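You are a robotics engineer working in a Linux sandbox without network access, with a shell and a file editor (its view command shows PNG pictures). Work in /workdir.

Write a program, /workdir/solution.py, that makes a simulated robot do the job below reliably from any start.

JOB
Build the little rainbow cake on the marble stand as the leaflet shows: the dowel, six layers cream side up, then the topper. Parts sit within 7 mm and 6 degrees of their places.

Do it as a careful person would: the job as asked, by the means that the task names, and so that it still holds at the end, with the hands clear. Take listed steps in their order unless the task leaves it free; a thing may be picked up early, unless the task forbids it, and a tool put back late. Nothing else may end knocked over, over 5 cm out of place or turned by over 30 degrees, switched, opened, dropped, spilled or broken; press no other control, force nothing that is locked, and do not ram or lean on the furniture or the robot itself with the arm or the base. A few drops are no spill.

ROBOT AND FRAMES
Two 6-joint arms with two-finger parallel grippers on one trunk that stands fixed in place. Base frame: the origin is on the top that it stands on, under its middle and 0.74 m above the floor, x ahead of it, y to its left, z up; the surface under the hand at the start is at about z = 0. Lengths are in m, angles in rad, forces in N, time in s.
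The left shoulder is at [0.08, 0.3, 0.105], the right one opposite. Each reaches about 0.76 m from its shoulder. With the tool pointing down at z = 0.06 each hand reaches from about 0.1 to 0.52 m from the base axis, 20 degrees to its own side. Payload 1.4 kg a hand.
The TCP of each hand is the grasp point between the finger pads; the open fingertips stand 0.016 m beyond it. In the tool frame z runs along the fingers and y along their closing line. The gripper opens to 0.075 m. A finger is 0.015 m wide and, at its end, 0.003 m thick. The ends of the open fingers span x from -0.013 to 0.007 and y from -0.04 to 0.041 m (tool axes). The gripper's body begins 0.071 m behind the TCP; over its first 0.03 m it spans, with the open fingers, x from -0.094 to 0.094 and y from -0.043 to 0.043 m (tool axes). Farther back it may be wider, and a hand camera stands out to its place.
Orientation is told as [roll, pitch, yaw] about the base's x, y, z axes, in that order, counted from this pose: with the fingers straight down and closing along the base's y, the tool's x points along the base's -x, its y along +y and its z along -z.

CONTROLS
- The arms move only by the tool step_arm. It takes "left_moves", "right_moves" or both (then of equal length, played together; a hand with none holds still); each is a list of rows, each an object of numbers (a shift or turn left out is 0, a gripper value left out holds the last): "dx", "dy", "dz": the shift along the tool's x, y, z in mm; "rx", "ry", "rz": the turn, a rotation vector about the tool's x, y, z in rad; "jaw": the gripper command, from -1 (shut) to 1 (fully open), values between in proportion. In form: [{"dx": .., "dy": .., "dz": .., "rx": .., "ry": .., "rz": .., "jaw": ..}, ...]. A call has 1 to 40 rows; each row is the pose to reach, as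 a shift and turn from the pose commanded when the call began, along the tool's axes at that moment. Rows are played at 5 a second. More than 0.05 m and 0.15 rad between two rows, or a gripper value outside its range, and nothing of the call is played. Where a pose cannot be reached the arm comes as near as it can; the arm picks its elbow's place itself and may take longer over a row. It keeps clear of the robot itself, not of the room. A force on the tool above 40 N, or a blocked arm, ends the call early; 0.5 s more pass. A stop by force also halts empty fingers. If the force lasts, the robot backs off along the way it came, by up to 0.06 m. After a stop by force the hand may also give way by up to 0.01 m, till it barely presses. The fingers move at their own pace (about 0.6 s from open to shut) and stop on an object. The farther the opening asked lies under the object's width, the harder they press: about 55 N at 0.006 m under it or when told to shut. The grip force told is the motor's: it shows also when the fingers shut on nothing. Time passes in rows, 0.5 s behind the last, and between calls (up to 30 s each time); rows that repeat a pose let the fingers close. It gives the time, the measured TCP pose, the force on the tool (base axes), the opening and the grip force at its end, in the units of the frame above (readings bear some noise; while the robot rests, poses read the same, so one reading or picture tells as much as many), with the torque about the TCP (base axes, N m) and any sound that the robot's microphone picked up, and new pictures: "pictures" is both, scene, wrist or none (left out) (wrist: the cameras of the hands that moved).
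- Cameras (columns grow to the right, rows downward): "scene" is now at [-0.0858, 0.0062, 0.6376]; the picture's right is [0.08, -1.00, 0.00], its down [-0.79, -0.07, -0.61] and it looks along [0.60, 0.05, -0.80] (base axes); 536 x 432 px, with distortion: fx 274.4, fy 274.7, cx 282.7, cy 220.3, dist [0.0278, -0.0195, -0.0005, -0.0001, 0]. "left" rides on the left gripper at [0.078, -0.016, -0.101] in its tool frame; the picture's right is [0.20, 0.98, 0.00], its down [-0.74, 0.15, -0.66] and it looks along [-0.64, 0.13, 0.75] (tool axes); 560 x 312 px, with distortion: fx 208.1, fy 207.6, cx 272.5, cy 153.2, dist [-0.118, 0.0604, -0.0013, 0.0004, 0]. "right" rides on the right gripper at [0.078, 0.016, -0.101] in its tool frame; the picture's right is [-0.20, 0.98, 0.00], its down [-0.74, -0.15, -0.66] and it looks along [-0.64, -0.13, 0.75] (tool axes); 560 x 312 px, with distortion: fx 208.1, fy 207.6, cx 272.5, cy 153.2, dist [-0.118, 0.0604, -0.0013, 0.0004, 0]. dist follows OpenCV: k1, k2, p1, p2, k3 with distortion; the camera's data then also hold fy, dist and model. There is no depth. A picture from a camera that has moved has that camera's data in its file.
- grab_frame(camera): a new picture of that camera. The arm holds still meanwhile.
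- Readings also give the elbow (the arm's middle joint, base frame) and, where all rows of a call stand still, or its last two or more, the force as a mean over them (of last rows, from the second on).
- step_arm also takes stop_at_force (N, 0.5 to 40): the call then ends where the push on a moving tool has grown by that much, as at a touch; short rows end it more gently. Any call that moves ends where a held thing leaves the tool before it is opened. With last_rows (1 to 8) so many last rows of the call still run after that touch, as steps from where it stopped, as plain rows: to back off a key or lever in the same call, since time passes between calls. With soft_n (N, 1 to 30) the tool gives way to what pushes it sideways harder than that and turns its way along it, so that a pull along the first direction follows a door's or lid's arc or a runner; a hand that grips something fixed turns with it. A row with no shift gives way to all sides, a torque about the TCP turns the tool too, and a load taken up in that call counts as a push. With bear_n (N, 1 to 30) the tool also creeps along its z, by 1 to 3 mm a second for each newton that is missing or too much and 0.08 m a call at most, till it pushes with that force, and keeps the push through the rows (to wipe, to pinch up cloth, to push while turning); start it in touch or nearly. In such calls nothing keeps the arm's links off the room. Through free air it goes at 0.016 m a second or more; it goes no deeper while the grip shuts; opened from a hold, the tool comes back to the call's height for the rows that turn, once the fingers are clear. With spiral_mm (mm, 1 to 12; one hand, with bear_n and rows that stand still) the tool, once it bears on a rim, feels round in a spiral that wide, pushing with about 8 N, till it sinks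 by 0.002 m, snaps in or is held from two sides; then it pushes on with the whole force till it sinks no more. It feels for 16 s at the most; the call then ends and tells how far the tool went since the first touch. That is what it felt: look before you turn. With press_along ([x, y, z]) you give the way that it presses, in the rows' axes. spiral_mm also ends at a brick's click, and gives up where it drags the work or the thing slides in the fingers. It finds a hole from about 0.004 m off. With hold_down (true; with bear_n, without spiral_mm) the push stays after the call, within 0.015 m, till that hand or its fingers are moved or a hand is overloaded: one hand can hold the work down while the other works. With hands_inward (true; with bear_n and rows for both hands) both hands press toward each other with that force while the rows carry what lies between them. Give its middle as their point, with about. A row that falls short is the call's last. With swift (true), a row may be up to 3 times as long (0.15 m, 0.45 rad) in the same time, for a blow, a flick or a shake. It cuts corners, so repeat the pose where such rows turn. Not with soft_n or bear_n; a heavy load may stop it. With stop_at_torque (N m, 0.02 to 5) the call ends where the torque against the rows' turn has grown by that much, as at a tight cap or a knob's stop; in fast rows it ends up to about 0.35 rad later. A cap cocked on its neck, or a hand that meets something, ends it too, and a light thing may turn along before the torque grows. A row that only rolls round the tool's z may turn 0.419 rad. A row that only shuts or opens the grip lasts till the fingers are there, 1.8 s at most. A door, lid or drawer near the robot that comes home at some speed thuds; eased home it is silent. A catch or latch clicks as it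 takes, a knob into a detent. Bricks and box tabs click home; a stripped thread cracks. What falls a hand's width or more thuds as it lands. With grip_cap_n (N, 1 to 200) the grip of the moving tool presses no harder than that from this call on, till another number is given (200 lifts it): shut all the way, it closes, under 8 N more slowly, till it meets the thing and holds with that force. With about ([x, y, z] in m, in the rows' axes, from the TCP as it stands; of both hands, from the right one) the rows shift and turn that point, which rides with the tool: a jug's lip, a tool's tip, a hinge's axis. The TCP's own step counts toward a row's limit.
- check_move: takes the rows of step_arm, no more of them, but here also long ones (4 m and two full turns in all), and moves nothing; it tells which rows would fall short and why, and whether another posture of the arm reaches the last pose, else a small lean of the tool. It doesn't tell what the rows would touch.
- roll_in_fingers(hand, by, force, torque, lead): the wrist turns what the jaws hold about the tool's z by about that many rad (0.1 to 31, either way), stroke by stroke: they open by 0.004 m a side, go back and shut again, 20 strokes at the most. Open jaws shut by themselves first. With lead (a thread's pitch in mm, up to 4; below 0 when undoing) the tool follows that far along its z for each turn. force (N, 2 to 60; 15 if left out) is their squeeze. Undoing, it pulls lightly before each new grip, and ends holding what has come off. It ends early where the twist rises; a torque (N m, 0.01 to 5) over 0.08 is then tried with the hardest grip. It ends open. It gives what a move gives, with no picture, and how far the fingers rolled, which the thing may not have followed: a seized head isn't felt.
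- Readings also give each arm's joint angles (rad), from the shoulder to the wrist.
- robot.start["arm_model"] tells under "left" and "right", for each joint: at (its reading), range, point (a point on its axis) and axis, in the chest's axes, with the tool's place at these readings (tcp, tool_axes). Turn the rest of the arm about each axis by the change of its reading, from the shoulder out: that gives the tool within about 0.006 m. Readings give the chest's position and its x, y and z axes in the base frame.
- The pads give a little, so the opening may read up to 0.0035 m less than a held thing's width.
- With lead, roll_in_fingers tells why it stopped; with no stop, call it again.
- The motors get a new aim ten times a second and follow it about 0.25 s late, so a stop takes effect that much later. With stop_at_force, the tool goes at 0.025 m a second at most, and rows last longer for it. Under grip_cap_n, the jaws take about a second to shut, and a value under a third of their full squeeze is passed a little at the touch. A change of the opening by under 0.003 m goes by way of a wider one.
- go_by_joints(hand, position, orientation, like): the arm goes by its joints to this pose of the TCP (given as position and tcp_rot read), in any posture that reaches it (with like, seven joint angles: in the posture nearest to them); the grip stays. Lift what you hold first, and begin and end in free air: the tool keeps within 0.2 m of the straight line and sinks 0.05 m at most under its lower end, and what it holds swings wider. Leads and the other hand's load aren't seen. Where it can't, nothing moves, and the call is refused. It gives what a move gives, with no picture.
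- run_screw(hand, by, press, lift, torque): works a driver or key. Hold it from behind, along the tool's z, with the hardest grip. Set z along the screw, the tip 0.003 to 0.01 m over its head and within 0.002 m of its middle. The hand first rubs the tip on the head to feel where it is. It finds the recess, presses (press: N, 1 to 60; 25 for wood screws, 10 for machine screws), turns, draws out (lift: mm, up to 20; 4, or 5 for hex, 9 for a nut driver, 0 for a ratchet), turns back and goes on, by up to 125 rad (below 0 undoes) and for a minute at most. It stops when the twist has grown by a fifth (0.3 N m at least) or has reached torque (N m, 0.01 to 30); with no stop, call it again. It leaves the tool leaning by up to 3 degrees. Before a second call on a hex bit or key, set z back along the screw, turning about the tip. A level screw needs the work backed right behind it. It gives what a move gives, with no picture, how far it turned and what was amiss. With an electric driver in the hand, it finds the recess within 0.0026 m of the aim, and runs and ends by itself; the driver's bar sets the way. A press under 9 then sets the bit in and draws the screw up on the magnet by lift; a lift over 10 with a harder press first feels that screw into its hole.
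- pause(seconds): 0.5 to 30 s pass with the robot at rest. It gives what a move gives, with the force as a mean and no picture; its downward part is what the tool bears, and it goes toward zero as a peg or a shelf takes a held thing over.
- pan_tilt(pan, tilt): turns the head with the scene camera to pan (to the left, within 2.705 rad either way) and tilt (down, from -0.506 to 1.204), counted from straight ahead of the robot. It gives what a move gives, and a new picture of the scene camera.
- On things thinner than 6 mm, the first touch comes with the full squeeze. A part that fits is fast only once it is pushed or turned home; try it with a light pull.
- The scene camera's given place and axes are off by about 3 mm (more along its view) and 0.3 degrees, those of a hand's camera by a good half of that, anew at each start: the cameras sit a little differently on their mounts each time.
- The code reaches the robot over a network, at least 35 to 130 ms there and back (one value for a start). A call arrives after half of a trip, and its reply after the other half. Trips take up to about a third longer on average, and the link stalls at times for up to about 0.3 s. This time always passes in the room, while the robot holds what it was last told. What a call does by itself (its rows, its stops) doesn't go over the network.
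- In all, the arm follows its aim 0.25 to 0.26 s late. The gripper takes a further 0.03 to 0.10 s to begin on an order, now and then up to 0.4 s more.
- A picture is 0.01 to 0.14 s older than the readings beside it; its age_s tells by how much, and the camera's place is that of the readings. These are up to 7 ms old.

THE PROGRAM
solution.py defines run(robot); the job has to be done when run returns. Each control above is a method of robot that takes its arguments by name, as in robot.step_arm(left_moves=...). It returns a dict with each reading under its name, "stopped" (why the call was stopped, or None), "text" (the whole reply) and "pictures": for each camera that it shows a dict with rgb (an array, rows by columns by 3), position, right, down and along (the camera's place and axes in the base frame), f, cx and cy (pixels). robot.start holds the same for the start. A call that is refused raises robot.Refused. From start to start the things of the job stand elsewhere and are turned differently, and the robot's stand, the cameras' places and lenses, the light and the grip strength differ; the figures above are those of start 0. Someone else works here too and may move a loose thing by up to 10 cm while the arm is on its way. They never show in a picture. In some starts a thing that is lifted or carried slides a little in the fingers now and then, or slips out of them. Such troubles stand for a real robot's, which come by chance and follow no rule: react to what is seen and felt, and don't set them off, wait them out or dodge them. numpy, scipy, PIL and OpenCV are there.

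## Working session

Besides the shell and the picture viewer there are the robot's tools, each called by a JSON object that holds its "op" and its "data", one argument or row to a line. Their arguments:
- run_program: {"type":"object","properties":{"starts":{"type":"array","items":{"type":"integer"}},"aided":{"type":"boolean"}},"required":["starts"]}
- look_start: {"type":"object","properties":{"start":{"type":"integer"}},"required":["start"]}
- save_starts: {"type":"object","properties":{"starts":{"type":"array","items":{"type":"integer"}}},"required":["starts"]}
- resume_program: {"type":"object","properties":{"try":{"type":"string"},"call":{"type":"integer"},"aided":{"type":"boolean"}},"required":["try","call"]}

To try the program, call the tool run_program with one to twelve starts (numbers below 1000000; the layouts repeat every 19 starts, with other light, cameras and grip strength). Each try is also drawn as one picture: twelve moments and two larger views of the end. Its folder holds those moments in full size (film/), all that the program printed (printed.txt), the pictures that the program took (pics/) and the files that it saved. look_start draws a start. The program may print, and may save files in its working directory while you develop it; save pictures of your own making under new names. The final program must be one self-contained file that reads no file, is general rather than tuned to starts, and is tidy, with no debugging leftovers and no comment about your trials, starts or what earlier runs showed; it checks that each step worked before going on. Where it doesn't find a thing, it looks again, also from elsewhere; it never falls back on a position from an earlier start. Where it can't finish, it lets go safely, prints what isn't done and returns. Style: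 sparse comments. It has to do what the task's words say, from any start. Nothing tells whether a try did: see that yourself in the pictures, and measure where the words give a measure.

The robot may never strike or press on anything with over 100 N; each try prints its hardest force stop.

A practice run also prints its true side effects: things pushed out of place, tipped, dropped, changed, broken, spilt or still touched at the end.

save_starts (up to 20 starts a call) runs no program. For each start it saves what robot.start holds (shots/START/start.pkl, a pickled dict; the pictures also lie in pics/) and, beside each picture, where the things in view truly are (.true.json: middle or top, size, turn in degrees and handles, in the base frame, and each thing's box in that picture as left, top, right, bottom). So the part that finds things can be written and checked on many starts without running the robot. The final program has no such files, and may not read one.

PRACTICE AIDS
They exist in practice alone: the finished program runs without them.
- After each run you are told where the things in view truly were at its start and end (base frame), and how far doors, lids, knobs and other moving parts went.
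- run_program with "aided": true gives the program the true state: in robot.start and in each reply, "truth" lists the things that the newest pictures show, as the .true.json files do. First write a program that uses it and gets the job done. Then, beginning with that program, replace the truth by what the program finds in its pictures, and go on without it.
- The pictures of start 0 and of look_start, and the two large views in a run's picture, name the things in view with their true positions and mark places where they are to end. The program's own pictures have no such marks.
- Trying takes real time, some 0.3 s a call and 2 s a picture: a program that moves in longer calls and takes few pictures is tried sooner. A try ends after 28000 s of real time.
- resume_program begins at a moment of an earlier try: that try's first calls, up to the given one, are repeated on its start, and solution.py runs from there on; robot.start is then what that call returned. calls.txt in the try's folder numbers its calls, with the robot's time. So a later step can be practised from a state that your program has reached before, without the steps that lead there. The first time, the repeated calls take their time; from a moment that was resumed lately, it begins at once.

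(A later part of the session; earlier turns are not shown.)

```bash
cd /workdir && cat src/job.py
```

```text
PARKED = (-0.45, 0.25, 0.19, 0.5, 0.0)
LOOKOUTS = [(0.1, 0.2, 0.16, 0.3, 0.9), (0.6, 0.2, 0.15, 0.22, -0.6), (0.75, 0.24, 0.17, 0.55, 0.1)]


def posture(arm, inward, reach, z, lean, twist):
    """Joint angles for a pose told from the arm's foot, the same for both arms but mirrored."""
    sense = -np.sign(arm.chain.foot[1])
    p = np.r_[arm.chain.foot[:2], z] + turn(UP, sense * inward)[:, 0] * reach
    return arm.solve(pose(tool_axes(sense * (inward + twist), lean), p), 0.01)


class Baker:
    def __init__(self, robot):
        self.rig = Rig(robot)
        self.arms, self.room = self.rig.arms, Room(self.rig)
        self.calibration = Calibration(self.arms)
        self.parts = [Dowel("dowel", 0), *(Layer(name, k) for k, name in enumerate(ORDER, 1)), Topper("topper", len(ORDER) + 1)]
        self.placed = 0
        self.marks, self.mouths, self.practised = {}, {}, set()
        self.busy = self.hold = self.width = None

    def go(self, arm, goal, opening=None, insist=True):
        """Travel through free air; with insist, the other arm makes way if it has to."""
        if not reached(goal):
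            raise Trouble("a pose is out of reach")
        if np.abs(goal - arm.aim).max() < 0.02 and abs((opening or arm.opening) - arm.opening) < 0.003:
            return
        other, widest = self.rig.other(arm), max(opening or 0, arm.opening)
        rows, lack = self.room.route(arm, arm.aim, goal, widest)
        if insist and (lack > 0.006 or apart(arm.body(goal, widest), other.body(other.q)) < 0.025):
            self.go(other, posture(other, *PARKED), insist=False)
            rows, lack = self.room.route(arm, arm.aim, goal, widest)
        if lack > 0:
            log('way', arm.side, len(rows), 'lack', mm(lack))
        if lack > 0.02:
            raise Trouble("there is no clear way")
        self.rig.move(arm, rows, goal, opening=opening)

    def park(self):
        for arm in sorted(self.arms, key=lambda arm: arm is self.busy):
            self.go(arm, posture(arm, *PARKED), insist=False)

    def mouth(self):
        return self.calibration.x[self.marks["mouth"]].copy()

    def note_cake(self, stand):
        things, self.room.stand = self.room.things, stand
        things["stand"] = Cylinder(pose(p=stand * [1, 1, 0]), STAND_R, STAND_TOP)
        if self.placed:
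            things["dowel"] = Cylinder(pose(p=stand), 0.009, POLE)
            crown = (self.placed == len(self.parts)) * (TOPPER_H - PIN_L - LAYER_H)
            things["cake"] = Cylinder(pose(p=stand), LAYER_R, (self.placed - 1) * LAYER_H + crown)

    def note_part(self, part, T):
        middle = apply(T, part.middle)
        R = swing(T[:3, 2], UP) @ T[:3, :3] if T[2, 2] > np.cos(part.plumb) else T[:3, :3]
        part.T = pose(R, middle - R @ part.middle)
        self.room.things[part.name] = part.solid()

    def note_layers(self, view, layers, gate):
        """Keep the loose layers as solids and as landmarks; one that lies farther off than gate has been moved."""
        sighted = []
        for name, found in layers.items():
            top, mark = apply(found.T, SPONGE_H * UP), self.marks.get(name)
            if name in ORDER[:max(self.placed - 1, 0)] or found.match < 0.85 and mark:
                continue
            if mark is None or norm(top - self.calibration.x[mark]) > gate + 0.15 * norm(top - view.T[:3, 3]) ** 2:
                log('new place of', name, mm(found.p))
                level = 0.003 if -0.008 < self.room.off_board(top) < 0.04 or view.arm else 0.0007
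                self.marks[name] = self.calibration.landmark(top, [0.006, 0.006, level])
                self.room.things[name] = Cylinder(found.T, LAYER_R, LAYER_H)
                if name in ORDER:
                    self.note_part(self.parts[1 + ORDER.index(name)], found.T)
            sighted.append((self.marks[name], top, True))
        if view.arm:
            self.calibration.add(view, sighted)

    def covered(self, view, skip=()):
        """Mask of the things that are known."""
        hulls = [solid.hull for name, solid in self.room.things.items() if name not in (*skip, "trunk")]
        mask = np.any([masked(view, hull) for hull in hulls if apply(inv(view.T), hull)[:, 2].min() > 0.02], 0)
        return ndimage.binary_dilation(mask | view.robot, iterations=2)

    def take_stock(self, view):
        """Enter the furniture, the stand and the layers that a picture of the scene camera shows."""
        room, board, leaflet = self.room, find_board(view), find_leaflet(view)
        if board:
            room.board = Box(board.T, BOARD_HALF)
        if leaflet:
            slant = np.arctan(LEAFLET_SLOPE)
            room.things["leaflet"] = Box(pose(turn(LEFT, slant), leaflet_corners(leaflet[0]).mean(0)),
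                                         [0.004, LEAFLET_W / 2, LEAFLET_H / 2 / np.cos(slant)])
            view.robot |= masked(view, leaflet_corners(leaflet[0], 0.02))
        stand = find_stand(view)
        log('stock', board and (mm(board.p), round(board.match, 2)), leaflet, stand)
        if stand and (room.stand is None or norm(stand[0] - room.stand) > 0.015):
            self.note_cake(stand[0])
            self.marks["mouth"] = self.calibration.landmark(stand[0] + (self.placed > 0) * POLE * UP, [0.007, 0.007, 0.0007])
            self.practised.clear()
        if room.board and room.stand is not None:
            self.note_layers(view, find_layers(view, room, ([0.01, 0.01, 0.0005], 0.2)), -0.06)
            cloth = find_cloth(view, self.covered(view, ["cloth"]))
            if cloth:
                room.things["cloth"] = cloth
            return True

    def search(self, part, view):
        found = part.search(view, self.room, self.covered(view, [part.name, "stand", "rest"]))
        log('search', part.name, found and (mm(found.p), mm(found.axis)), truth(part))
        if found:
            self.note_part(part, found.T)
        return found

    def lookouts(self):
        """Pictures of the table from the head and then, once the arms are calibrated, from the hands."""
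        self.park()
        for pan in (0.0, -0.5, 0.5):
            view = self.rig.overlook(pan)
            if self.take_stock(view):
                yield view
        if not self.room.board or self.room.stand is None:
            raise Trouble("the board with the stand is not to be seen")
        for arm, spec in itertools.product(self.arms, LOOKOUTS * bool(self.calibration.sightings)):
            self.go(arm, posture(arm, *spec), NARROW)
            yield self.rig.look(arm)

    def survey(self, *wanted):
        """Look from one place after another till the wanted parts are found."""
        for view in self.lookouts():
            wanted = [part for part in wanted if not self.search(part, view)]
            if not wanted:
                return True

    def calibrate(self):
        views = {arm: [] for arm in self.arms}
        for spec in LOOKOUTS:
            paths = {arm: spaced(arm, [arm.aim, posture(arm, *spec)]) for arm in views}
            self.rig.play({arm: np.vstack([path, path[-1]]) for arm, path in paths.items()})
            for arm in views:
                views[arm].append(self.rig.look(arm))
        for arm in views:
            arm.find_mount(views[arm])
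            for view in views[arm]:
                layers = find_layers(view, self.room)
                self.note_layers(view, {name: layers[name] for name in layers if name in self.marks}, 0.07)
        self.calibration.solve((200, 50, 20, 10, 5, 5))

    def inspect(self, arm, part):
        """Measure the part from close by."""
        view = self.rig.look(arm)
        layers = find_layers(view, self.room)
        found = layers.get(part.name) or part.spot(view, part.T)
        log('spot', found and (mm(found.p), mm(found.axis), round(found.match, 2)), 'was', mm(part.T[:3, 3]), truth(part))
        if not found:
            raise Trouble("it is not where it was")
        self.note_layers(view, layers, 0.016)
        self.calibration.solve()
        self.note_part(part, arm.tool() @ arm.mount @ inv(view.T) @ found.T)

    def pick(self, part, planner):
        rig, arm = self.rig, None
        for _ in range(4):
            option = planner.choose(arm)
            if option.arm is None:
                raise Trouble("there is no way to grasp it")
            grasp, width = part.grasps[option.index], part.widths[option.index]
            hover = part.backed(part.T @ grasp)
            log('choose', part.name, option.arm.side, round(option.cost, 2), 'lean', round(part.lean[option.index], 2), 'width', mm(width), 'q', option.arm.solve(part.T @ grasp))
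            if option.arm is arm and norm((hover - arm.tool())[:3, 3]) < 0.03 and np.abs(hover - arm.tool()).max() < 0.3:
                break
            arm, other = option.arm, rig.other(option.arm)
            if apart(other.body(other.q), arm.body(planner.stations(arm, part.T @ grasp), WIDE)) < 0.05:
                self.go(other, posture(other, *PARKED), insist=False)
            self.busy = arm
            self.go(arm, arm.solve(hover, 0.04), gape(width))
            self.inspect(arm, part)
        else:
            raise Trouble("it does not stay in one place")
        if abs(arm.opening - gape(width)) > 0.004:
            rig.grip(arm, gape(width))
        rows = line(arm, arm.tool(), part.backed(part.T @ grasp, 0.7))
        for _ in range(3):
            rig.settle(arm, shaken(np.vstack([rows, line(arm, arm.tool(rows[-1]), part.T @ grasp)])))
            view = rig.look(arm)
            found = part.spot(view, part.T) if part.number == 0 else part.track(view, part.T, 0.008)
            if not found:
                raise Trouble("it is not between the fingers")
            part.T = shifted(part.T, apply(found.T, part.middle) - apply(part.T, part.middle))
            off, rows = (inv(arm.tool()) @ part.T @ grasp)[:3, 3], [arm.q]
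            log('at grasp', mm(found.p), mm(found.axis), round(found.match, 2), 'off', mm(off), 'lag', mm(arm.aim - arm.q))
            if np.all(np.abs(off) < [0.003, 0.004, 0.0033]):
                break
        hold = shifted(inv(arm.tool()) @ part.T, -off[1] * LEFT)
        rig.grip(arm, 0)
        log('opening', mm(arm.opening))
        if abs(arm.opening + 0.0013 - width) > 0.002 + 0.07 * width:
            raise Trouble("the fingers missed it")
        self.width = arm.opening
        self.note_hold(part, hold)
        self.room.things.pop(part.name, None)
        self.marks.pop(part.name, None)
        rig.glide(arm, shifted(arm.tool(), part.lift * UP), 0.006)

    def note_hold(self, part, hold):
        self.hold = hold
        self.busy.load = np.zeros((0, 3)) if hold is None else apply(hold, part.shape.hull)

    def lower(self, goal, most):
        """Slide down to the goal, and on by at most that much till the part bears; returns how far it stays above."""
        arm = self.busy
        for beyond in np.minimum(np.arange(0.005, most + 0.006, 0.007), most):
            rows = line(arm, arm.tool(), shifted(goal, -beyond * UP), 0.005)
            self.rig.move(arm, shaken(np.vstack([rows, [rows[-1]] * 4])))
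            above = (arm.tool() - goal)[2, 3]
            log('lowered', mm((arm.tool() - goal)[:3, 3]), 'beyond', mm(beyond))
            if above + beyond > 0.0025:
                break
        return above

    def release(self, part):
        arm = self.busy
        T = arm.tool()
        self.rig.grip(arm, gape(self.width))
        self.note_hold(part, None)
        self.rig.glide(arm, part.backed(T), 0.01)

    def lay_down(self, part, T):
        arm = self.busy
        log('lay down at', mm(T[:3, 3]), mm(T[:3, 2]))
        self.go(arm, arm.solve(shifted(T @ inv(self.hold), part.lift * UP), 0.04))
        self.lower(T @ inv(self.hold), 0.012)
        T = arm.tool() @ self.hold
        self.release(part)
        self.note_part(part, T)

    def sight(self, part, reach):
        """Where both hands' cameras show the held part and the mouth of its place, in the holding arm's frame."""
        arm, seen, mouths, views = self.busy, [], [], []
        T = arm.tool() @ self.hold
        for a in (arm, self.rig.other(arm)):
            view = self.rig.look(a)
            found = part.track(view, shifted(T, self.mouths[a] - self.mouths[arm]), 0.014 if a is arm else reach + 0.004)
            if not found:
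                raise Trouble(f"the {a.side} hand does not see it in the fingers")
            T, hull = found.T, apply(found.T, part.shape.hull)
            mouth = find_mouth(view, part.number, self.mouths[a], reach, ndimage.binary_dilation(masked(view, hull), iterations=3))
            if not mouth:
                raise Trouble(f"the {a.side} hand does not see its place")
            self.mouths[a] = mouth.p
            log('  ', a.side, 'held', mm(found.p), mm(found.axis), round(found.match, 2), 'mouth', mm(mouth.p), mm(mouth.axis), round(mouth.match, 2))
            seen.append(found), mouths.append(mouth), views.append(view)
        if part.number == 0 and seen[1].p[2] - mouths[1].p[2] > 0.018:
            seen[1] = Fit(slide_to_end(views[1], seen[1].T))
        rays, to = ([found.p - view.T[:3, 3] for found, view in zip(fits, views)] for fits in (mouths, seen))
        sides = np.vstack([across(np.array(rays)), np.cross(across(rays[1]), unit(rays[1]))])
        offset = np.linalg.solve(sides, (sides * [*to, to[1]]).sum(1))
        axis, before = unit(np.cross(*np.cross([found.axis for found in seen], rays))), (arm.tool() @ self.hold)[:3, 2]
        change = axis * np.sign(axis[2]) - before
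        axis = before + change * max(0.5, 1 - 0.02 / norm(change))
        rise = np.cross(sides[0], unit(rays[0]))
        log('   resid', mm(rise @ (to[0] - offset)))
        now = pose(swing(seen[0].axis, axis) @ seen[0].T[:3, :3], seen[0].p - rise @ (to[0] - offset) / rise[2] * UP)
        self.note_hold(part, inv(arm.tool()) @ now)
        self.mouths[arm], self.views = now[:3, 3] - offset, views
        return now, self.mouths[arm]

    def in_line(self, part):
        """Whether both hands' cameras show the held part upright and in line with its place."""
        T = self.busy.tool() @ self.hold
        for arm in self.arms:
            view = self.rig.look(arm)
            found = part.track(view, shifted(T, self.mouths[arm] - self.mouths[self.busy]), 0.01)
            side = across(self.mouths[arm] - view.T[:3, 3])
            log('   in line', arm.side, found and (mm((found.p - self.mouths[arm]) @ side), mm(found.axis @ side), mm(found.p - self.mouths[arm])[2], round(found.match, 2)))
            if not found or abs((found.p - self.mouths[arm]) @ side) > 0.004 or abs(found.axis @ side) > 0.2:
                return False
        return True

    def engage(self, part):
        """Line the part up over the mouth and sink it a little way in, by the shoulder alone so that it keeps its line."""
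        rig, arm = self.rig, self.busy
        for attempt in range(9):
            now, mouth = self.sight(part, 0.01 if attempt else 0.03)
            offset, upright = now[:3, 3] - mouth, swing(now[:3, 2], UP) @ now[:3, :3]
            _, joints, axes = arm.chain.frames(arm.q)
            sink = np.cross(axes[1], now[:3, 3] - joints[1])
            miss = offset - sink * offset[2] / sink[2]
            log('offset', mm(offset), 'miss', mm(miss[:2]), 'axis', mm(now[:2, 2]), 'mouth', mm(mouth), truth(part), truth(self.parts[0]) if part.number else '')
            if norm(miss) < 0.0012 + 0.0001 * attempt and offset[2] < NEAR + 0.009 and norm(now[:2, 2]) < 0.05 + 0.005 * attempt:
                before, q = arm.tool(), arm.aim.copy()
                q[1] = arm.q[1] + STICTION[1] + (offset[2] + 0.01) / -sink[2]
                rig.move(arm, np.linspace(arm.aim, q, 9)[1:], q)
                depth = mouth[2] - (arm.tool() @ self.hold)[2, 3]
                log('sunk to', mm(depth), 'lag', mm(arm.aim - arm.q))
                if depth > 0.0055 and self.in_line(part):
                    return pose(upright, mouth)
                rig.move(arm, np.linspace(arm.aim, arm.solve(shifted(before, 0.008 * UP), 0), 4)[1:])
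            goal = pose(upright, mouth + sink * NEAR / sink[2]) @ inv(self.hold)
            rig.settle(arm, shaken(line(arm, arm.tool(), goal)))
        raise Trouble("it will not go in")

    def place(self, part, planner):
        rig, arm, watcher = self.rig, self.busy, self.rig.other(self.busy)
        grasps, widths = inv(self.hold)[None], np.array([self.width])
        direct = planner.seat(arm, grasps, widths)
        layover = planner.layover(arm, part.T, grasps, widths, np.zeros(1)) if direct.cost > EASY else Option()
        log('seat cost', round(direct.cost, 2), 'layover', round(layover.cost, 2))
        if layover < direct:
            return self.lay_down(part, layover.T)
        if np.isinf(direct.cost):
            raise Trouble("its place is out of reach")
        seat = direct.T
        down, over = part.reach_down(grasps[0]), shifted(seat, HOVER * UP)
        tools = shifted(seat, along(UP, [HOVER, -down / 2, -down]))
        busy = arm.body(arm.solve(np.vstack([tools, part.backed(tools[1:])]), -1), gape(self.width))
        viewpoint = planner.viewpoint(watcher, planner.mouth + part.watched, busy, planner.mouth - (seat @ arm.mount)[:3, 3], part.slope)
        self.go(watcher, viewpoint, NARROW)
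        self.go(arm, arm.solve(over, 0.04))
        self.go(watcher, viewpoint, NARROW, insist=False)
        self.mouths = {a: planner.mouth for a in self.arms}
        if (arm, type(part)) in self.practised:
            rig.settle(arm, shaken(line(arm, arm.tool(), shifted(seat, (NEAR + 0.004) * UP))))
        T = self.engage(part)
        for view in self.views:
            self.calibration.add(view, [(self.marks["mouth"], self.mouths[view.arm], view.arm is arm)])
        down = part.reach_down(inv(self.hold))
        above = self.lower(shifted(T, -down * UP) @ inv(self.hold), 0.012 * (down >= part.depth))
        if down - above < min(0.014, part.depth - 0.005):
            raise Trouble("it does not slide home")
        self.release(part)
        if not self.confirm(part):
            raise Trouble("it does not sit in its place")
        self.practised.add((arm, type(part)))
        return True

    def confirm(self, part):
        for arm in (self.rig.other(self.busy), self.busy):
            view = self.rig.look(arm)
            miss = part.seat_miss(view, self.mouths[arm])
            log('confirm', arm.side, miss is not None and mm(miss), truth(part))
            if miss is not None and norm(np.cross(miss, unit(self.mouths[arm] - view.T[:3, 3]))) < 0.007:
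                return True

    def recover(self, part):
        """Get clear after a failed step and look round; tells whether the part is in its place after all."""
        arm = self.busy
        if self.hold is not None and arm.opening < 0.5 * self.width:
            self.note_hold(part, None)
        if self.hold is not None:
            T = arm.tool() @ self.hold
            floor = self.mouth()[2] if self.mouths else BOARD + 0.03
            if T[2, 3] < floor + 0.02:
                self.rig.glide(arm, shifted(arm.tool(), (floor + 0.03 - T[2, 3]) * UP))
        elif arm and self.room.distance(apply(arm.tool(), 0.01 * UP)) < 0.02:
            self.width = max(arm.opening, 0.01)
            self.release(part)
        if self.hold is None and self.mouths and self.confirm(part):
            return True
        self.mouths = {}
        if not self.survey(*[part] * (self.hold is None)):
            raise Trouble("it is nowhere to be seen")

    def add(self, part):
        failed = part.T is None
        for _ in range(8):
            try:
                if failed and self.recover(part):
                    return True
                failed, planner = False, Planner(self.room, part, self.mouth())
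                if self.hold is None:
                    self.pick(part, planner)
                if self.place(part, planner):
                    return True
            except Trouble as trouble:
                failed = True
                print(f"{part.name}: {trouble}")
                log('TROUBLE', part.name, trouble)
                trouble_hook(self)

    def build(self):
        if self.room.stand is None:
            for arm in self.arms:
                self.rig.anchor(arm, posture(arm, *PARKED))
            self.survey(self.parts[0], self.parts[-1])
            self.calibrate()
        for part in self.parts[self.placed:]:
            if not self.add(part):
                break
            self.placed, self.mouths = self.placed + 1, {}
            self.calibration.solve()
            if part.number == 0:
                self.marks["mouth"] = self.calibration.landmark(self.mouth() + POLE * UP, [0.003, 0.003, 0.001])
            self.note_cake(self.mouth() - POLE * UP)
            checkpoint(self)
        self.park()


def run(robot):
    Baker(robot).build()
```

```bash
cd /workdir && mkdir -p old_states && for d in 013 014 015; do mkdir -p old_states/${d}_start8; mv runs/${d}_start8/state_*.pkl old_states/${d}_start8/; done; cat src/plan.py src/parts.py src/room.py
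```

```text
HOVER, NEAR = 0.038, 0.009
EASY, HARD, REGRASP = 3.5, 9.0, 2.0
ASIDE = np.linspace(-2.4, 2.4, 25)[:, None]
HAND_CORNERS = np.vstack([grid([0.097], (-0.03, 0.03), (-0.09, -0.125)).T, grid((-0.094, 0.007), (-0.045, 0.045), [-0.07]).T])
# The room that each point of the hand and the links needs at a grasp: none at the fingertips.
MARGINS = np.r_[np.clip(0.2 * (norm(HAND - 0.016 * UP) - 0.008), 0, 0.012), np.full(60, 0.012)]


def gape(width):
    return np.minimum(width + 0.028, WIDE)


def across(ray):
    return unit(np.cross(ray, UP))


class Option:
    def __init__(self, cost=np.inf, arm=None, index=None, T=None):
        self.cost, self.arm, self.index, self.T = cost, arm, index, T

    def __lt__(self, other):
        return self.cost < other.cost


class Planner:
    """Chooses grasps and poses for one part by how strained and how cramped they are."""

    def __init__(self, room, part, mouth):
        self.room, self.part, self.mouth = room, part, mouth
        _, some, family = np.unique(np.c_[part.lean, part.level], True, True, axis=0)
        self.onward = {}
        for arm in room.rig.arms:
            costs = self.seat_costs(arm, part.grasps[some], part.widths[some])[:, family.ravel()]
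            self.onward[arm] = part.costs + (costs + part.facing * np.cos(self.yaws(arm, part.grasps)) ** 2).min(0)

    def clear_costs(self, arm, q, widths, skip=()):
        """q holds some stations for each grasp."""
        body = arm.body(q, gape(widths))[..., :len(MARGINS), :]
        room = (self.room.distance(body, (self.part.name, *skip)) - MARGINS).min((0, -1))
        fits = (room > 0) & (self.room.height(body) > MARGINS).all((0, -1))
        return np.where(fits, (np.maximum(0.014 - room, 0) / 0.007) ** 2, np.inf)

    def yaws(self, arm, grasps):
        return arm.chain.bearing(self.mouth) + ASIDE - angle_about(UP, LEFT, grasps[:, :3, 1])

    def seat_costs(self, arm, grasps, widths):
        tools, down = pose(turn(UP, self.yaws(arm, grasps)), self.mouth) @ grasps, self.part.reach_down(grasps)
        seated = shifted(tools, along(-UP, down))
        q = arm.solve(np.array([shifted(tools, HOVER * UP), seated, self.part.backed(seated)]))
        costs = arm.strain(q).max(0) + 0.6 * ASIDE ** 2 + (self.part.depth - down) / 0.015
        i = np.nonzero(np.isfinite(costs))
        costs[i] += 0.2 * self.clear_costs(arm, q[:, i[0], i[1]], widths[i[1]], ("dowel", "cake"))
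        return costs

    def seat(self, arm, grasps, widths):
        """The best tool pose for one grasp with the part at the mouth of its place."""
        yaws = self.yaws(arm, grasps)
        costs = self.seat_costs(arm, grasps, widths) + self.part.facing * np.cos(yaws) ** 2
        return Option(costs.min(), arm, 0, pose(turn(UP, yaws.flat[costs.argmin()]), self.mouth) @ grasps[0])

    def stations(self, arm, tools):
        return arm.solve(np.array([tools, self.part.backed(tools, 0.4), self.part.backed(tools), shifted(tools, self.part.lift * UP)]))

    def reach_costs(self, arm, tools):
        costs = np.full(tools.shape[:-2], np.inf)
        i = apply(tools, HAND_CORNERS)[..., 2].min(-1) > 0.012
        i[i] = arm.leeway(arm.chain.ik(tools[i])).min(-1) > -0.05
        costs[i] = arm.strain(self.stations(arm, tools[i])).max(0)
        return costs

    def best_grasp(self, arm, T, grasps, widths, further):
        best, tools = Option(), T @ grasps
        costs, some = further.copy(), np.isfinite(further)
        costs[some] += self.reach_costs(arm, tools[some])
        for i in np.array_split(np.argsort(costs), 1 + len(costs) // 50):
            i = i[costs[i] < best.cost]
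            if len(i):
                total = costs[i] + self.clear_costs(arm, self.stations(arm, tools[i]), widths[i])
                best = min(best, Option(total.min(), arm, i[total.argmin()], T))
        return best

    def free_places(self, arm):
        places = grid(np.arange(0.14, 0.5, 0.02), np.arange(-0.42, 0.43, 0.02), [BOARD]).T
        edge = self.room.off_board(places)
        places[edge > 0, 2] = 0
        room = np.minimum(self.room.distance(places + 0.01 * UP, [self.part.name]), 1.6 * np.abs(edge))
        reach = norm((places - arm.chain.foot)[:, :2])
        return places[[np.argmax(np.minimum(room, 0.11) - 0.5 * np.abs(reach - wanted)) for wanted in (0.22, 0.33)]]

    def layover(self, arm, T, grasps, widths, so_far, twice=True):
        """The best of these grasps for laying the part down so that it can be taken up in a better one, and that pose."""
        part = self.part
        turns = (turn(UP, circle(12))[:, None] @ np.vstack([part.resting, [T[:3, :3]]])).reshape(-1, 3, 3)
        origins = -np.c_[times(turns, part.middle)[:, :2], (part.shape.hull @ turns[:, 2].T).min(0)]
        poses = pose(turns, self.free_places(arm)[:, None] + origins).reshape(-1, 4, 4)
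        bounds = (so_far + self.reach_costs(arm, poses[:, None] @ grasps)).min(1)
        useful, i = np.flatnonzero(self.onward[arm] < EASY)[::2], np.isfinite(bounds)
        again = self.onward[arm][useful] + self.reach_costs(arm, poses[i, None] @ part.grasps[useful])
        bounds[i] += again.min(1, initial=EASY)
        best = Option()
        for further in range(1 + twice):
            for k in np.argsort(bounds)[:12] if best.cost > HARD else ():
                if REGRASP + bounds[k] < best.cost:
                    option = self.best_grasp(arm, poses[k], grasps, widths, so_far + REGRASP)
                    if option < best:
                        option.cost += self.best_way(poses[k], further).cost
                    best = min(best, option)
        return best

    def best_way(self, T, layovers, bias=lambda arm: 0):
        part, tools = self.part, T @ self.part.grasps
        best = min(self.best_grasp(arm, T, part.grasps, part.widths, onward + bias(arm)) for arm, onward in self.onward.items())
        for arm in self.onward if layovers and best.cost > EASY else ():
            costs = self.reach_costs(arm, tools) + bias(arm)
            i = np.flatnonzero(costs + REGRASP < best.cost)
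            costs = costs[i] + self.clear_costs(arm, self.stations(arm, tools[i]), part.widths[i])
            i, costs = i[costs + REGRASP < best.cost], costs[costs + REGRASP < best.cost]
            if len(i):
                some = slice(None, None, 1 + len(i) // 120)
                option = self.layover(arm, T, part.grasps[i[some]], part.widths[i[some]], costs[some], layovers > 1)
                if option < best:
                    best = Option(option.cost, arm, i[some][option.index], option.T)
        return best

    def choose(self, present=None):
        """The arm and the grasp to take the part with; an arm that is present would rather not turn its hand."""
        part = self.part
        T = shifted(part.T, max(-self.room.height(apply(part.T, part.shape.hull)).min(), 0) * UP)

        def bias(arm):
            turned = 3 - np.einsum("nij,ij->n", (T @ part.grasps)[:, :3, :3], arm.tool()[:3, :3])
            crossing = max(-np.sign(arm.chain.foot[1]) * T[1, 3], 0)
            return 4 * crossing - (arm is present) * 0.7 * (turned < 0.06)

        return self.best_way(T, 2, bias)

    def viewpoint(self, arm, points, busy, beside, slope):
        """Joint angles at which this hand's camera sees the points from the side, clear of the busy arm."""
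        around, far, rise, pan, dip = grid(np.linspace(-0.8, 0.8, 9), (0.19, 0.215, 0.24, 0.28), slope + np.array([-0.12, 0, 0.12]),
                                           np.linspace(-0.5, 0.5, 5), (0.05, 0.18, 0.3))
        heading = arm.chain.bearing(self.mouth) + around
        rays = turn(UP, heading) @ turn(LEFT, rise) @ AHEAD
        R = tool_axes(heading + pan, 0.85 - rise + dip)
        tools = pose(R, self.mouth - along(rays, far) - R @ arm.mount[:3, 3])
        q = arm.solve(tools)
        uv = arm.lens.pixels(apply(inv(tools @ arm.mount), points))
        free = ndimage.distance_transform_edt(np.pad(~arm.own_mask(NARROW)[1:-1, 1:-1], 1))
        shown = ndimage.map_coordinates(free, [uv[..., 1], uv[..., 0]], order=0).min(-1)
        costs = arm.strain(q) + 15 * far + 4 * (across(rays) @ across(beside)) ** 4 + 25 * (rise - slope) ** 2
        i = np.flatnonzero(reached(q) & (shown > 14))
        room = self.room.room_for(arm.body(q[i], NARROW), busy)
        if not (room > 0.008).any():
            raise Trouble("the other hand has nowhere to watch from")
        j = np.argmin(costs[i] + (np.maximum(0.04 - room, 0) / 0.01) ** 2)
        log('viewpoint', arm.side, len(i), [float(x[i[j]].round(2)) for x in (around, far, rise, pan, dip)], 'room', mm(room[j]), 'cos', (across(rays[i[j]]) @ across(beside)).round(2))
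        return q[i[j]]


HEADINGS, LEANS = circle(24), np.radians(np.arange(-177, 180, 6))


def grasp_poses(heading, lean, level, pad):
    R = tool_axes(heading, lean)
    return pose(R, along(UP, level) - R @ pad)


class Part:
    """A part of the cake. Its origin is the end that goes first onto or into its place, and its z points up there.

    depth is how far it slides from the mouth of its place to its seat. grasps are tool poses in its own frame.
    """
    lift, back_off, plumb, slope, facing = 0.03, 0.055, 0.08, 0.36, 0.0

    def __init__(self, name, number):
        self.name, self.number, self.T = name, number, None

    def solid(self):
        return Cylinder(self.T, self.radius, self.height)

    def backed(self, tools, share=1.0):
        return tools @ pose(p=-share * self.back_off * UP)

    def reach_down(self, grasps):
        """How much of the depth the hand can follow."""
        return np.full(grasps.shape[:-2], self.depth)

    def seat_miss(self, view, mouth):
        """How far from its seat the picture shows the part; None if it isn't there."""
        top = mouth + (self.number == 0) * POLE * UP
        found = find_mouth(view, self.number + 1, top, 0.012)
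        return found and found.p - top


class Layer(Part):
    shape, radius, height, middle = LAYER, LAYER_R, LAYER_H, LAYER_H / 2 * UP
    resting = tipped(*grid([0], [np.pi / 2], circle(12)))
    heading, lean = grid(HEADINGS, LEANS)
    level = 0.0075 + 0.0035 * np.sign(np.cos(lean))
    grasps = grasp_poses(heading, lean, level, [0, 0, 0.0097])
    widths, costs = np.full(len(lean), 2 * LAYER_R), 3 * np.minimum((lean - 0.66) ** 2, 1)

    def __init__(self, name, number):
        super().__init__(name, number)
        self.depth = POLE - (number - 1) * LAYER_H
        self.watched = np.vstack([ring(LAYER_R, 0.045, 6), ring(LAYER_R, -self.depth - 0.005, 6)])

    def reach_down(self, grasps):
        rise = np.maximum(-grasps[..., 2, 2], 0.1)
        return np.minimum(self.depth, (inv(grasps)[..., 2, 3] - PALM - 0.006) / rise)

    def search(self, view, room, hidden):
        return find_layers(view, room).get(self.name)

    def spot(self, view, T):
        return self.track(view, T, 0.025)

    def track(self, view, T, reach):
        return track_layer(view, self.name, T, reach, (0.01, 0.1))


class Dowel(Part):
    shape, radius, height, middle = DOWEL, 0.009, DOWEL_L, DOWEL_L / 2 * UP
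    resting = tipped(*grid([0], [np.pi / 2], circle(12)))
    lift, back_off, depth = 0.045, 0.065, SOCKET
    watched = np.vstack([ring(0.025, 0, 6), 0.075 * UP])
    heading, lean, level = grid(HEADINGS, LEANS[np.abs(np.sin(LEANS)) > 0.2], (0.06, 0.075, 0.1))
    grasps = grasp_poses(heading, lean, level, [-0.003, 0, 0.003])
    widths, costs = np.full(len(lean), 2 * DOWEL_R), 2 * np.minimum((lean - 0.62) ** 2, 1) + 30 * np.abs(level - 0.075)

    def search(self, view, room, hidden):
        hole = find_dowel(view)
        if hole:
            room.things["rest"] = Box(find_rest(view, hole[0]), REST_HALF)
            return Fit(pose(p=np.r_[hole[0][:2], REST_DOWEL_TOP - DOWEL_L]))

    def spot(self, view, T):
        found = trace_dowel(view, T, REST_TOP - T[2, 3], 0.025, 0.06)
        return Fit(slide_to_foot(view, found.T, REST_TOP), found.match) if found.match > 0.4 else None

    def track(self, view, T, reach):
        return best_of([trace_dowel(view, T, 0, reach, 0.15)], 0.1)


class Topper(Part):
    shape, radius, height, middle = TOPPER, CLOUD_R, TOPPER_H, 0.03 * UP
    resting = tipped(*grid([0], [ON_PIN, ON_PIN + 0.28], circle(12)))
    back_off, depth, plumb, slope, facing = 0.072, PIN_L, 0.2, 0.3, 0.6
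    watched = np.vstack([ring(LAYER_R, -LAYER_H, 6), ring(CLOUD_R, 0.075, 6)])
    heading, lean, level, widths = np.hstack([grid([0, np.pi], LEANS[(LEANS > -0.8) & (LEANS < 1.6)], [0.052], [ARCH_T]),
                                              grid(HEADINGS, LEANS, [0.0275], [2 * CLOUD_R])])
    grasps = grasp_poses(heading, lean, level, [0, 0, 0.008])
    costs = np.minimum((lean - 0.62) ** 2, 1) + (widths > ARCH_T) * 0.3

    def reach_down(self, grasps):
        tips = apply(grasps, np.array([TIP_BACK, TIP_PAD, (-0.015, 0, 0.004)]))
        return np.minimum(self.depth, tips[..., 2].min(-1))

    def search(self, view, room, hidden):
        return find_topper(view, room, hidden)

    def spot(self, view, T):
        guesses = guess_topper(view, apply(T, TOPPER_MIDDLE), 0.03, False, np.vstack([RESTING, [T[:3, :3]]]))
        log('   guesses', [(round(g.match), mm(g.axis)) for g in guesses[:3]])
        return best_of([fit(view, TOPPER, guess.T, (2, 1), (0.01, 0.1)) for guess in guesses[:3] if guess.match > 90], 0.5)

    def track(self, view, T, reach):
        return track_topper(view, T, reach)

    def seat_miss(self, view, mouth):
        seat = mouth - PIN_L * UP
        guess = guess_topper(view, seat + TOPPER_MIDDLE, 0.012, False, turn(UP, circle(12, np.pi)))[0]
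        found = fit(view, TOPPER, guess.T, (1,), (0.005, 0.05))
        log('   topper', round(guess.match), round(found.match, 2), mm(found.axis))
        if guess.match > 90 and abs(found.axis @ across(seat - view.T[:3, 3])) < 0.12:
            return apply(found.T, self.middle) - seat - self.middle


def outside(gaps):
    return norm(np.maximum(gaps, 0)) + np.minimum(gaps.max(-1), 0)


class Box:
    def __init__(self, T, half):
        self.back, self.half = inv(T), half
        self.hull = apply(T, grid(*[(-1, 1)] * 3).T * half)

    def distance(self, points):
        return outside(np.abs(apply(self.back, points)) - self.half)


class Cylinder:
    def __init__(self, T, radius, height):
        self.back, self.half = inv(T @ pose(p=height / 2 * UP)), (radius, height / 2)
        self.hull = apply(T, np.vstack([ring(radius, 0, 16), ring(radius, height, 16)]))

    def distance(self, points):
        local = apply(self.back, points)
        return outside(np.stack([norm(local[..., :2]), np.abs(local[..., 2])], -1) - self.half)


def apart(points, others):
    return np.minimum(cKDTree(others.reshape(-1, 3)).query(points, distance_upper_bound=0.1)[0].min(-1), 0.1)


def reached(q):
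    return np.isfinite(q).all(-1)


class Room:
    """The board, the stand and the other solids on the table, by name."""

    def __init__(self, rig):
        self.rig, self.board, self.stand = rig, None, None
        self.things = {"trunk": Cylinder(np.eye(4), 0.035, 0.7), "trunk foot": Cylinder(np.eye(4), 0.058, 0.08)}

    def height(self, points):
        return np.minimum(points[..., 2], self.board.distance(points))

    def distance(self, points, skip=()):
        return np.min([solid.distance(points) for name, solid in self.things.items() if name not in skip], 0)

    def off_board(self, p):
        return outside(np.abs(apply(self.board.back, p))[..., :2] - BOARD_HALF[:2])

    def landing(self, view, p, height):
        """Where the line of sight to p is that high over the stand, the board or the table."""
        uv = view.project(p)
        p = view.at_height(uv, STAND_TOP + height)
        if self.stand is not None and norm((p - self.stand)[:2]) < STAND_R:
            return p
        outward = self.off_board(view.at_height(uv, BOARD + height))
        return view.at_height(uv, height + BOARD * np.clip(1 - outward / 0.035, 0, 1))

    def room_for(self, body, others):
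        return np.minimum(np.minimum(self.distance(body), self.height(body)).min(-1), apart(body, others) - 0.013)

    def raised(self, arm, q, z, inward):
        T = arm.tool(q)
        out, side, _ = turn(UP, arm.chain.bearing(T[:3, 3])).T
        p = T[:3, 3] + max(z - T[2, 3], 0) * UP - inward * out
        found = arm.solve(pose(turn(-side, np.arange(0, 1.0, 0.12)) @ T[:3, :3], p), 0.03)
        return found[reached(found)][0] if reached(found).any() else q

    def route(self, arm, start, goal, opening, wanted=0.028):
        """The shortest way from start to goal that keeps clear, and by how much it fails to."""
        ends, other = np.array([start, goal]), self.rig.other(arm)
        others = other.body(other.q)
        places, rooms = arm.tool(ends)[:, :3, 3], self.room_for(arm.body(ends, opening), others)
        detours = [[self.raised(arm, q, z, inward) for inward in (0, 0.06, 0.13)] for z in (0, 0.09, 0.13, 0.17, 0.21, 0.26)
                   for q in ends]
        ways = [[start, a, b, goal] for leaving, coming in zip(detours[::2], detours[1::2]) for a in leaving for b in coming]
        lengths = norm(np.diff(arm.chain.fk(np.array(ways))[..., :3, 3], axis=1)).sum(1)
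        best = None, np.inf
        for i in np.argsort(lengths):
            rows = spaced(arm, ways[i], 0.015, 0.1)
            gone = norm(arm.tool(rows)[:, None, :3, 3] - places)
            need = np.minimum(wanted, (rooms - 0.004 + 0.22 * gone).min(1))
            lack = (need - self.room_for(arm.body(rows, opening), others)).max()
            if lack < best[1]:
                best = spaced(arm, ways[i]), lack
            if lack <= 0:
                break
        return best
```

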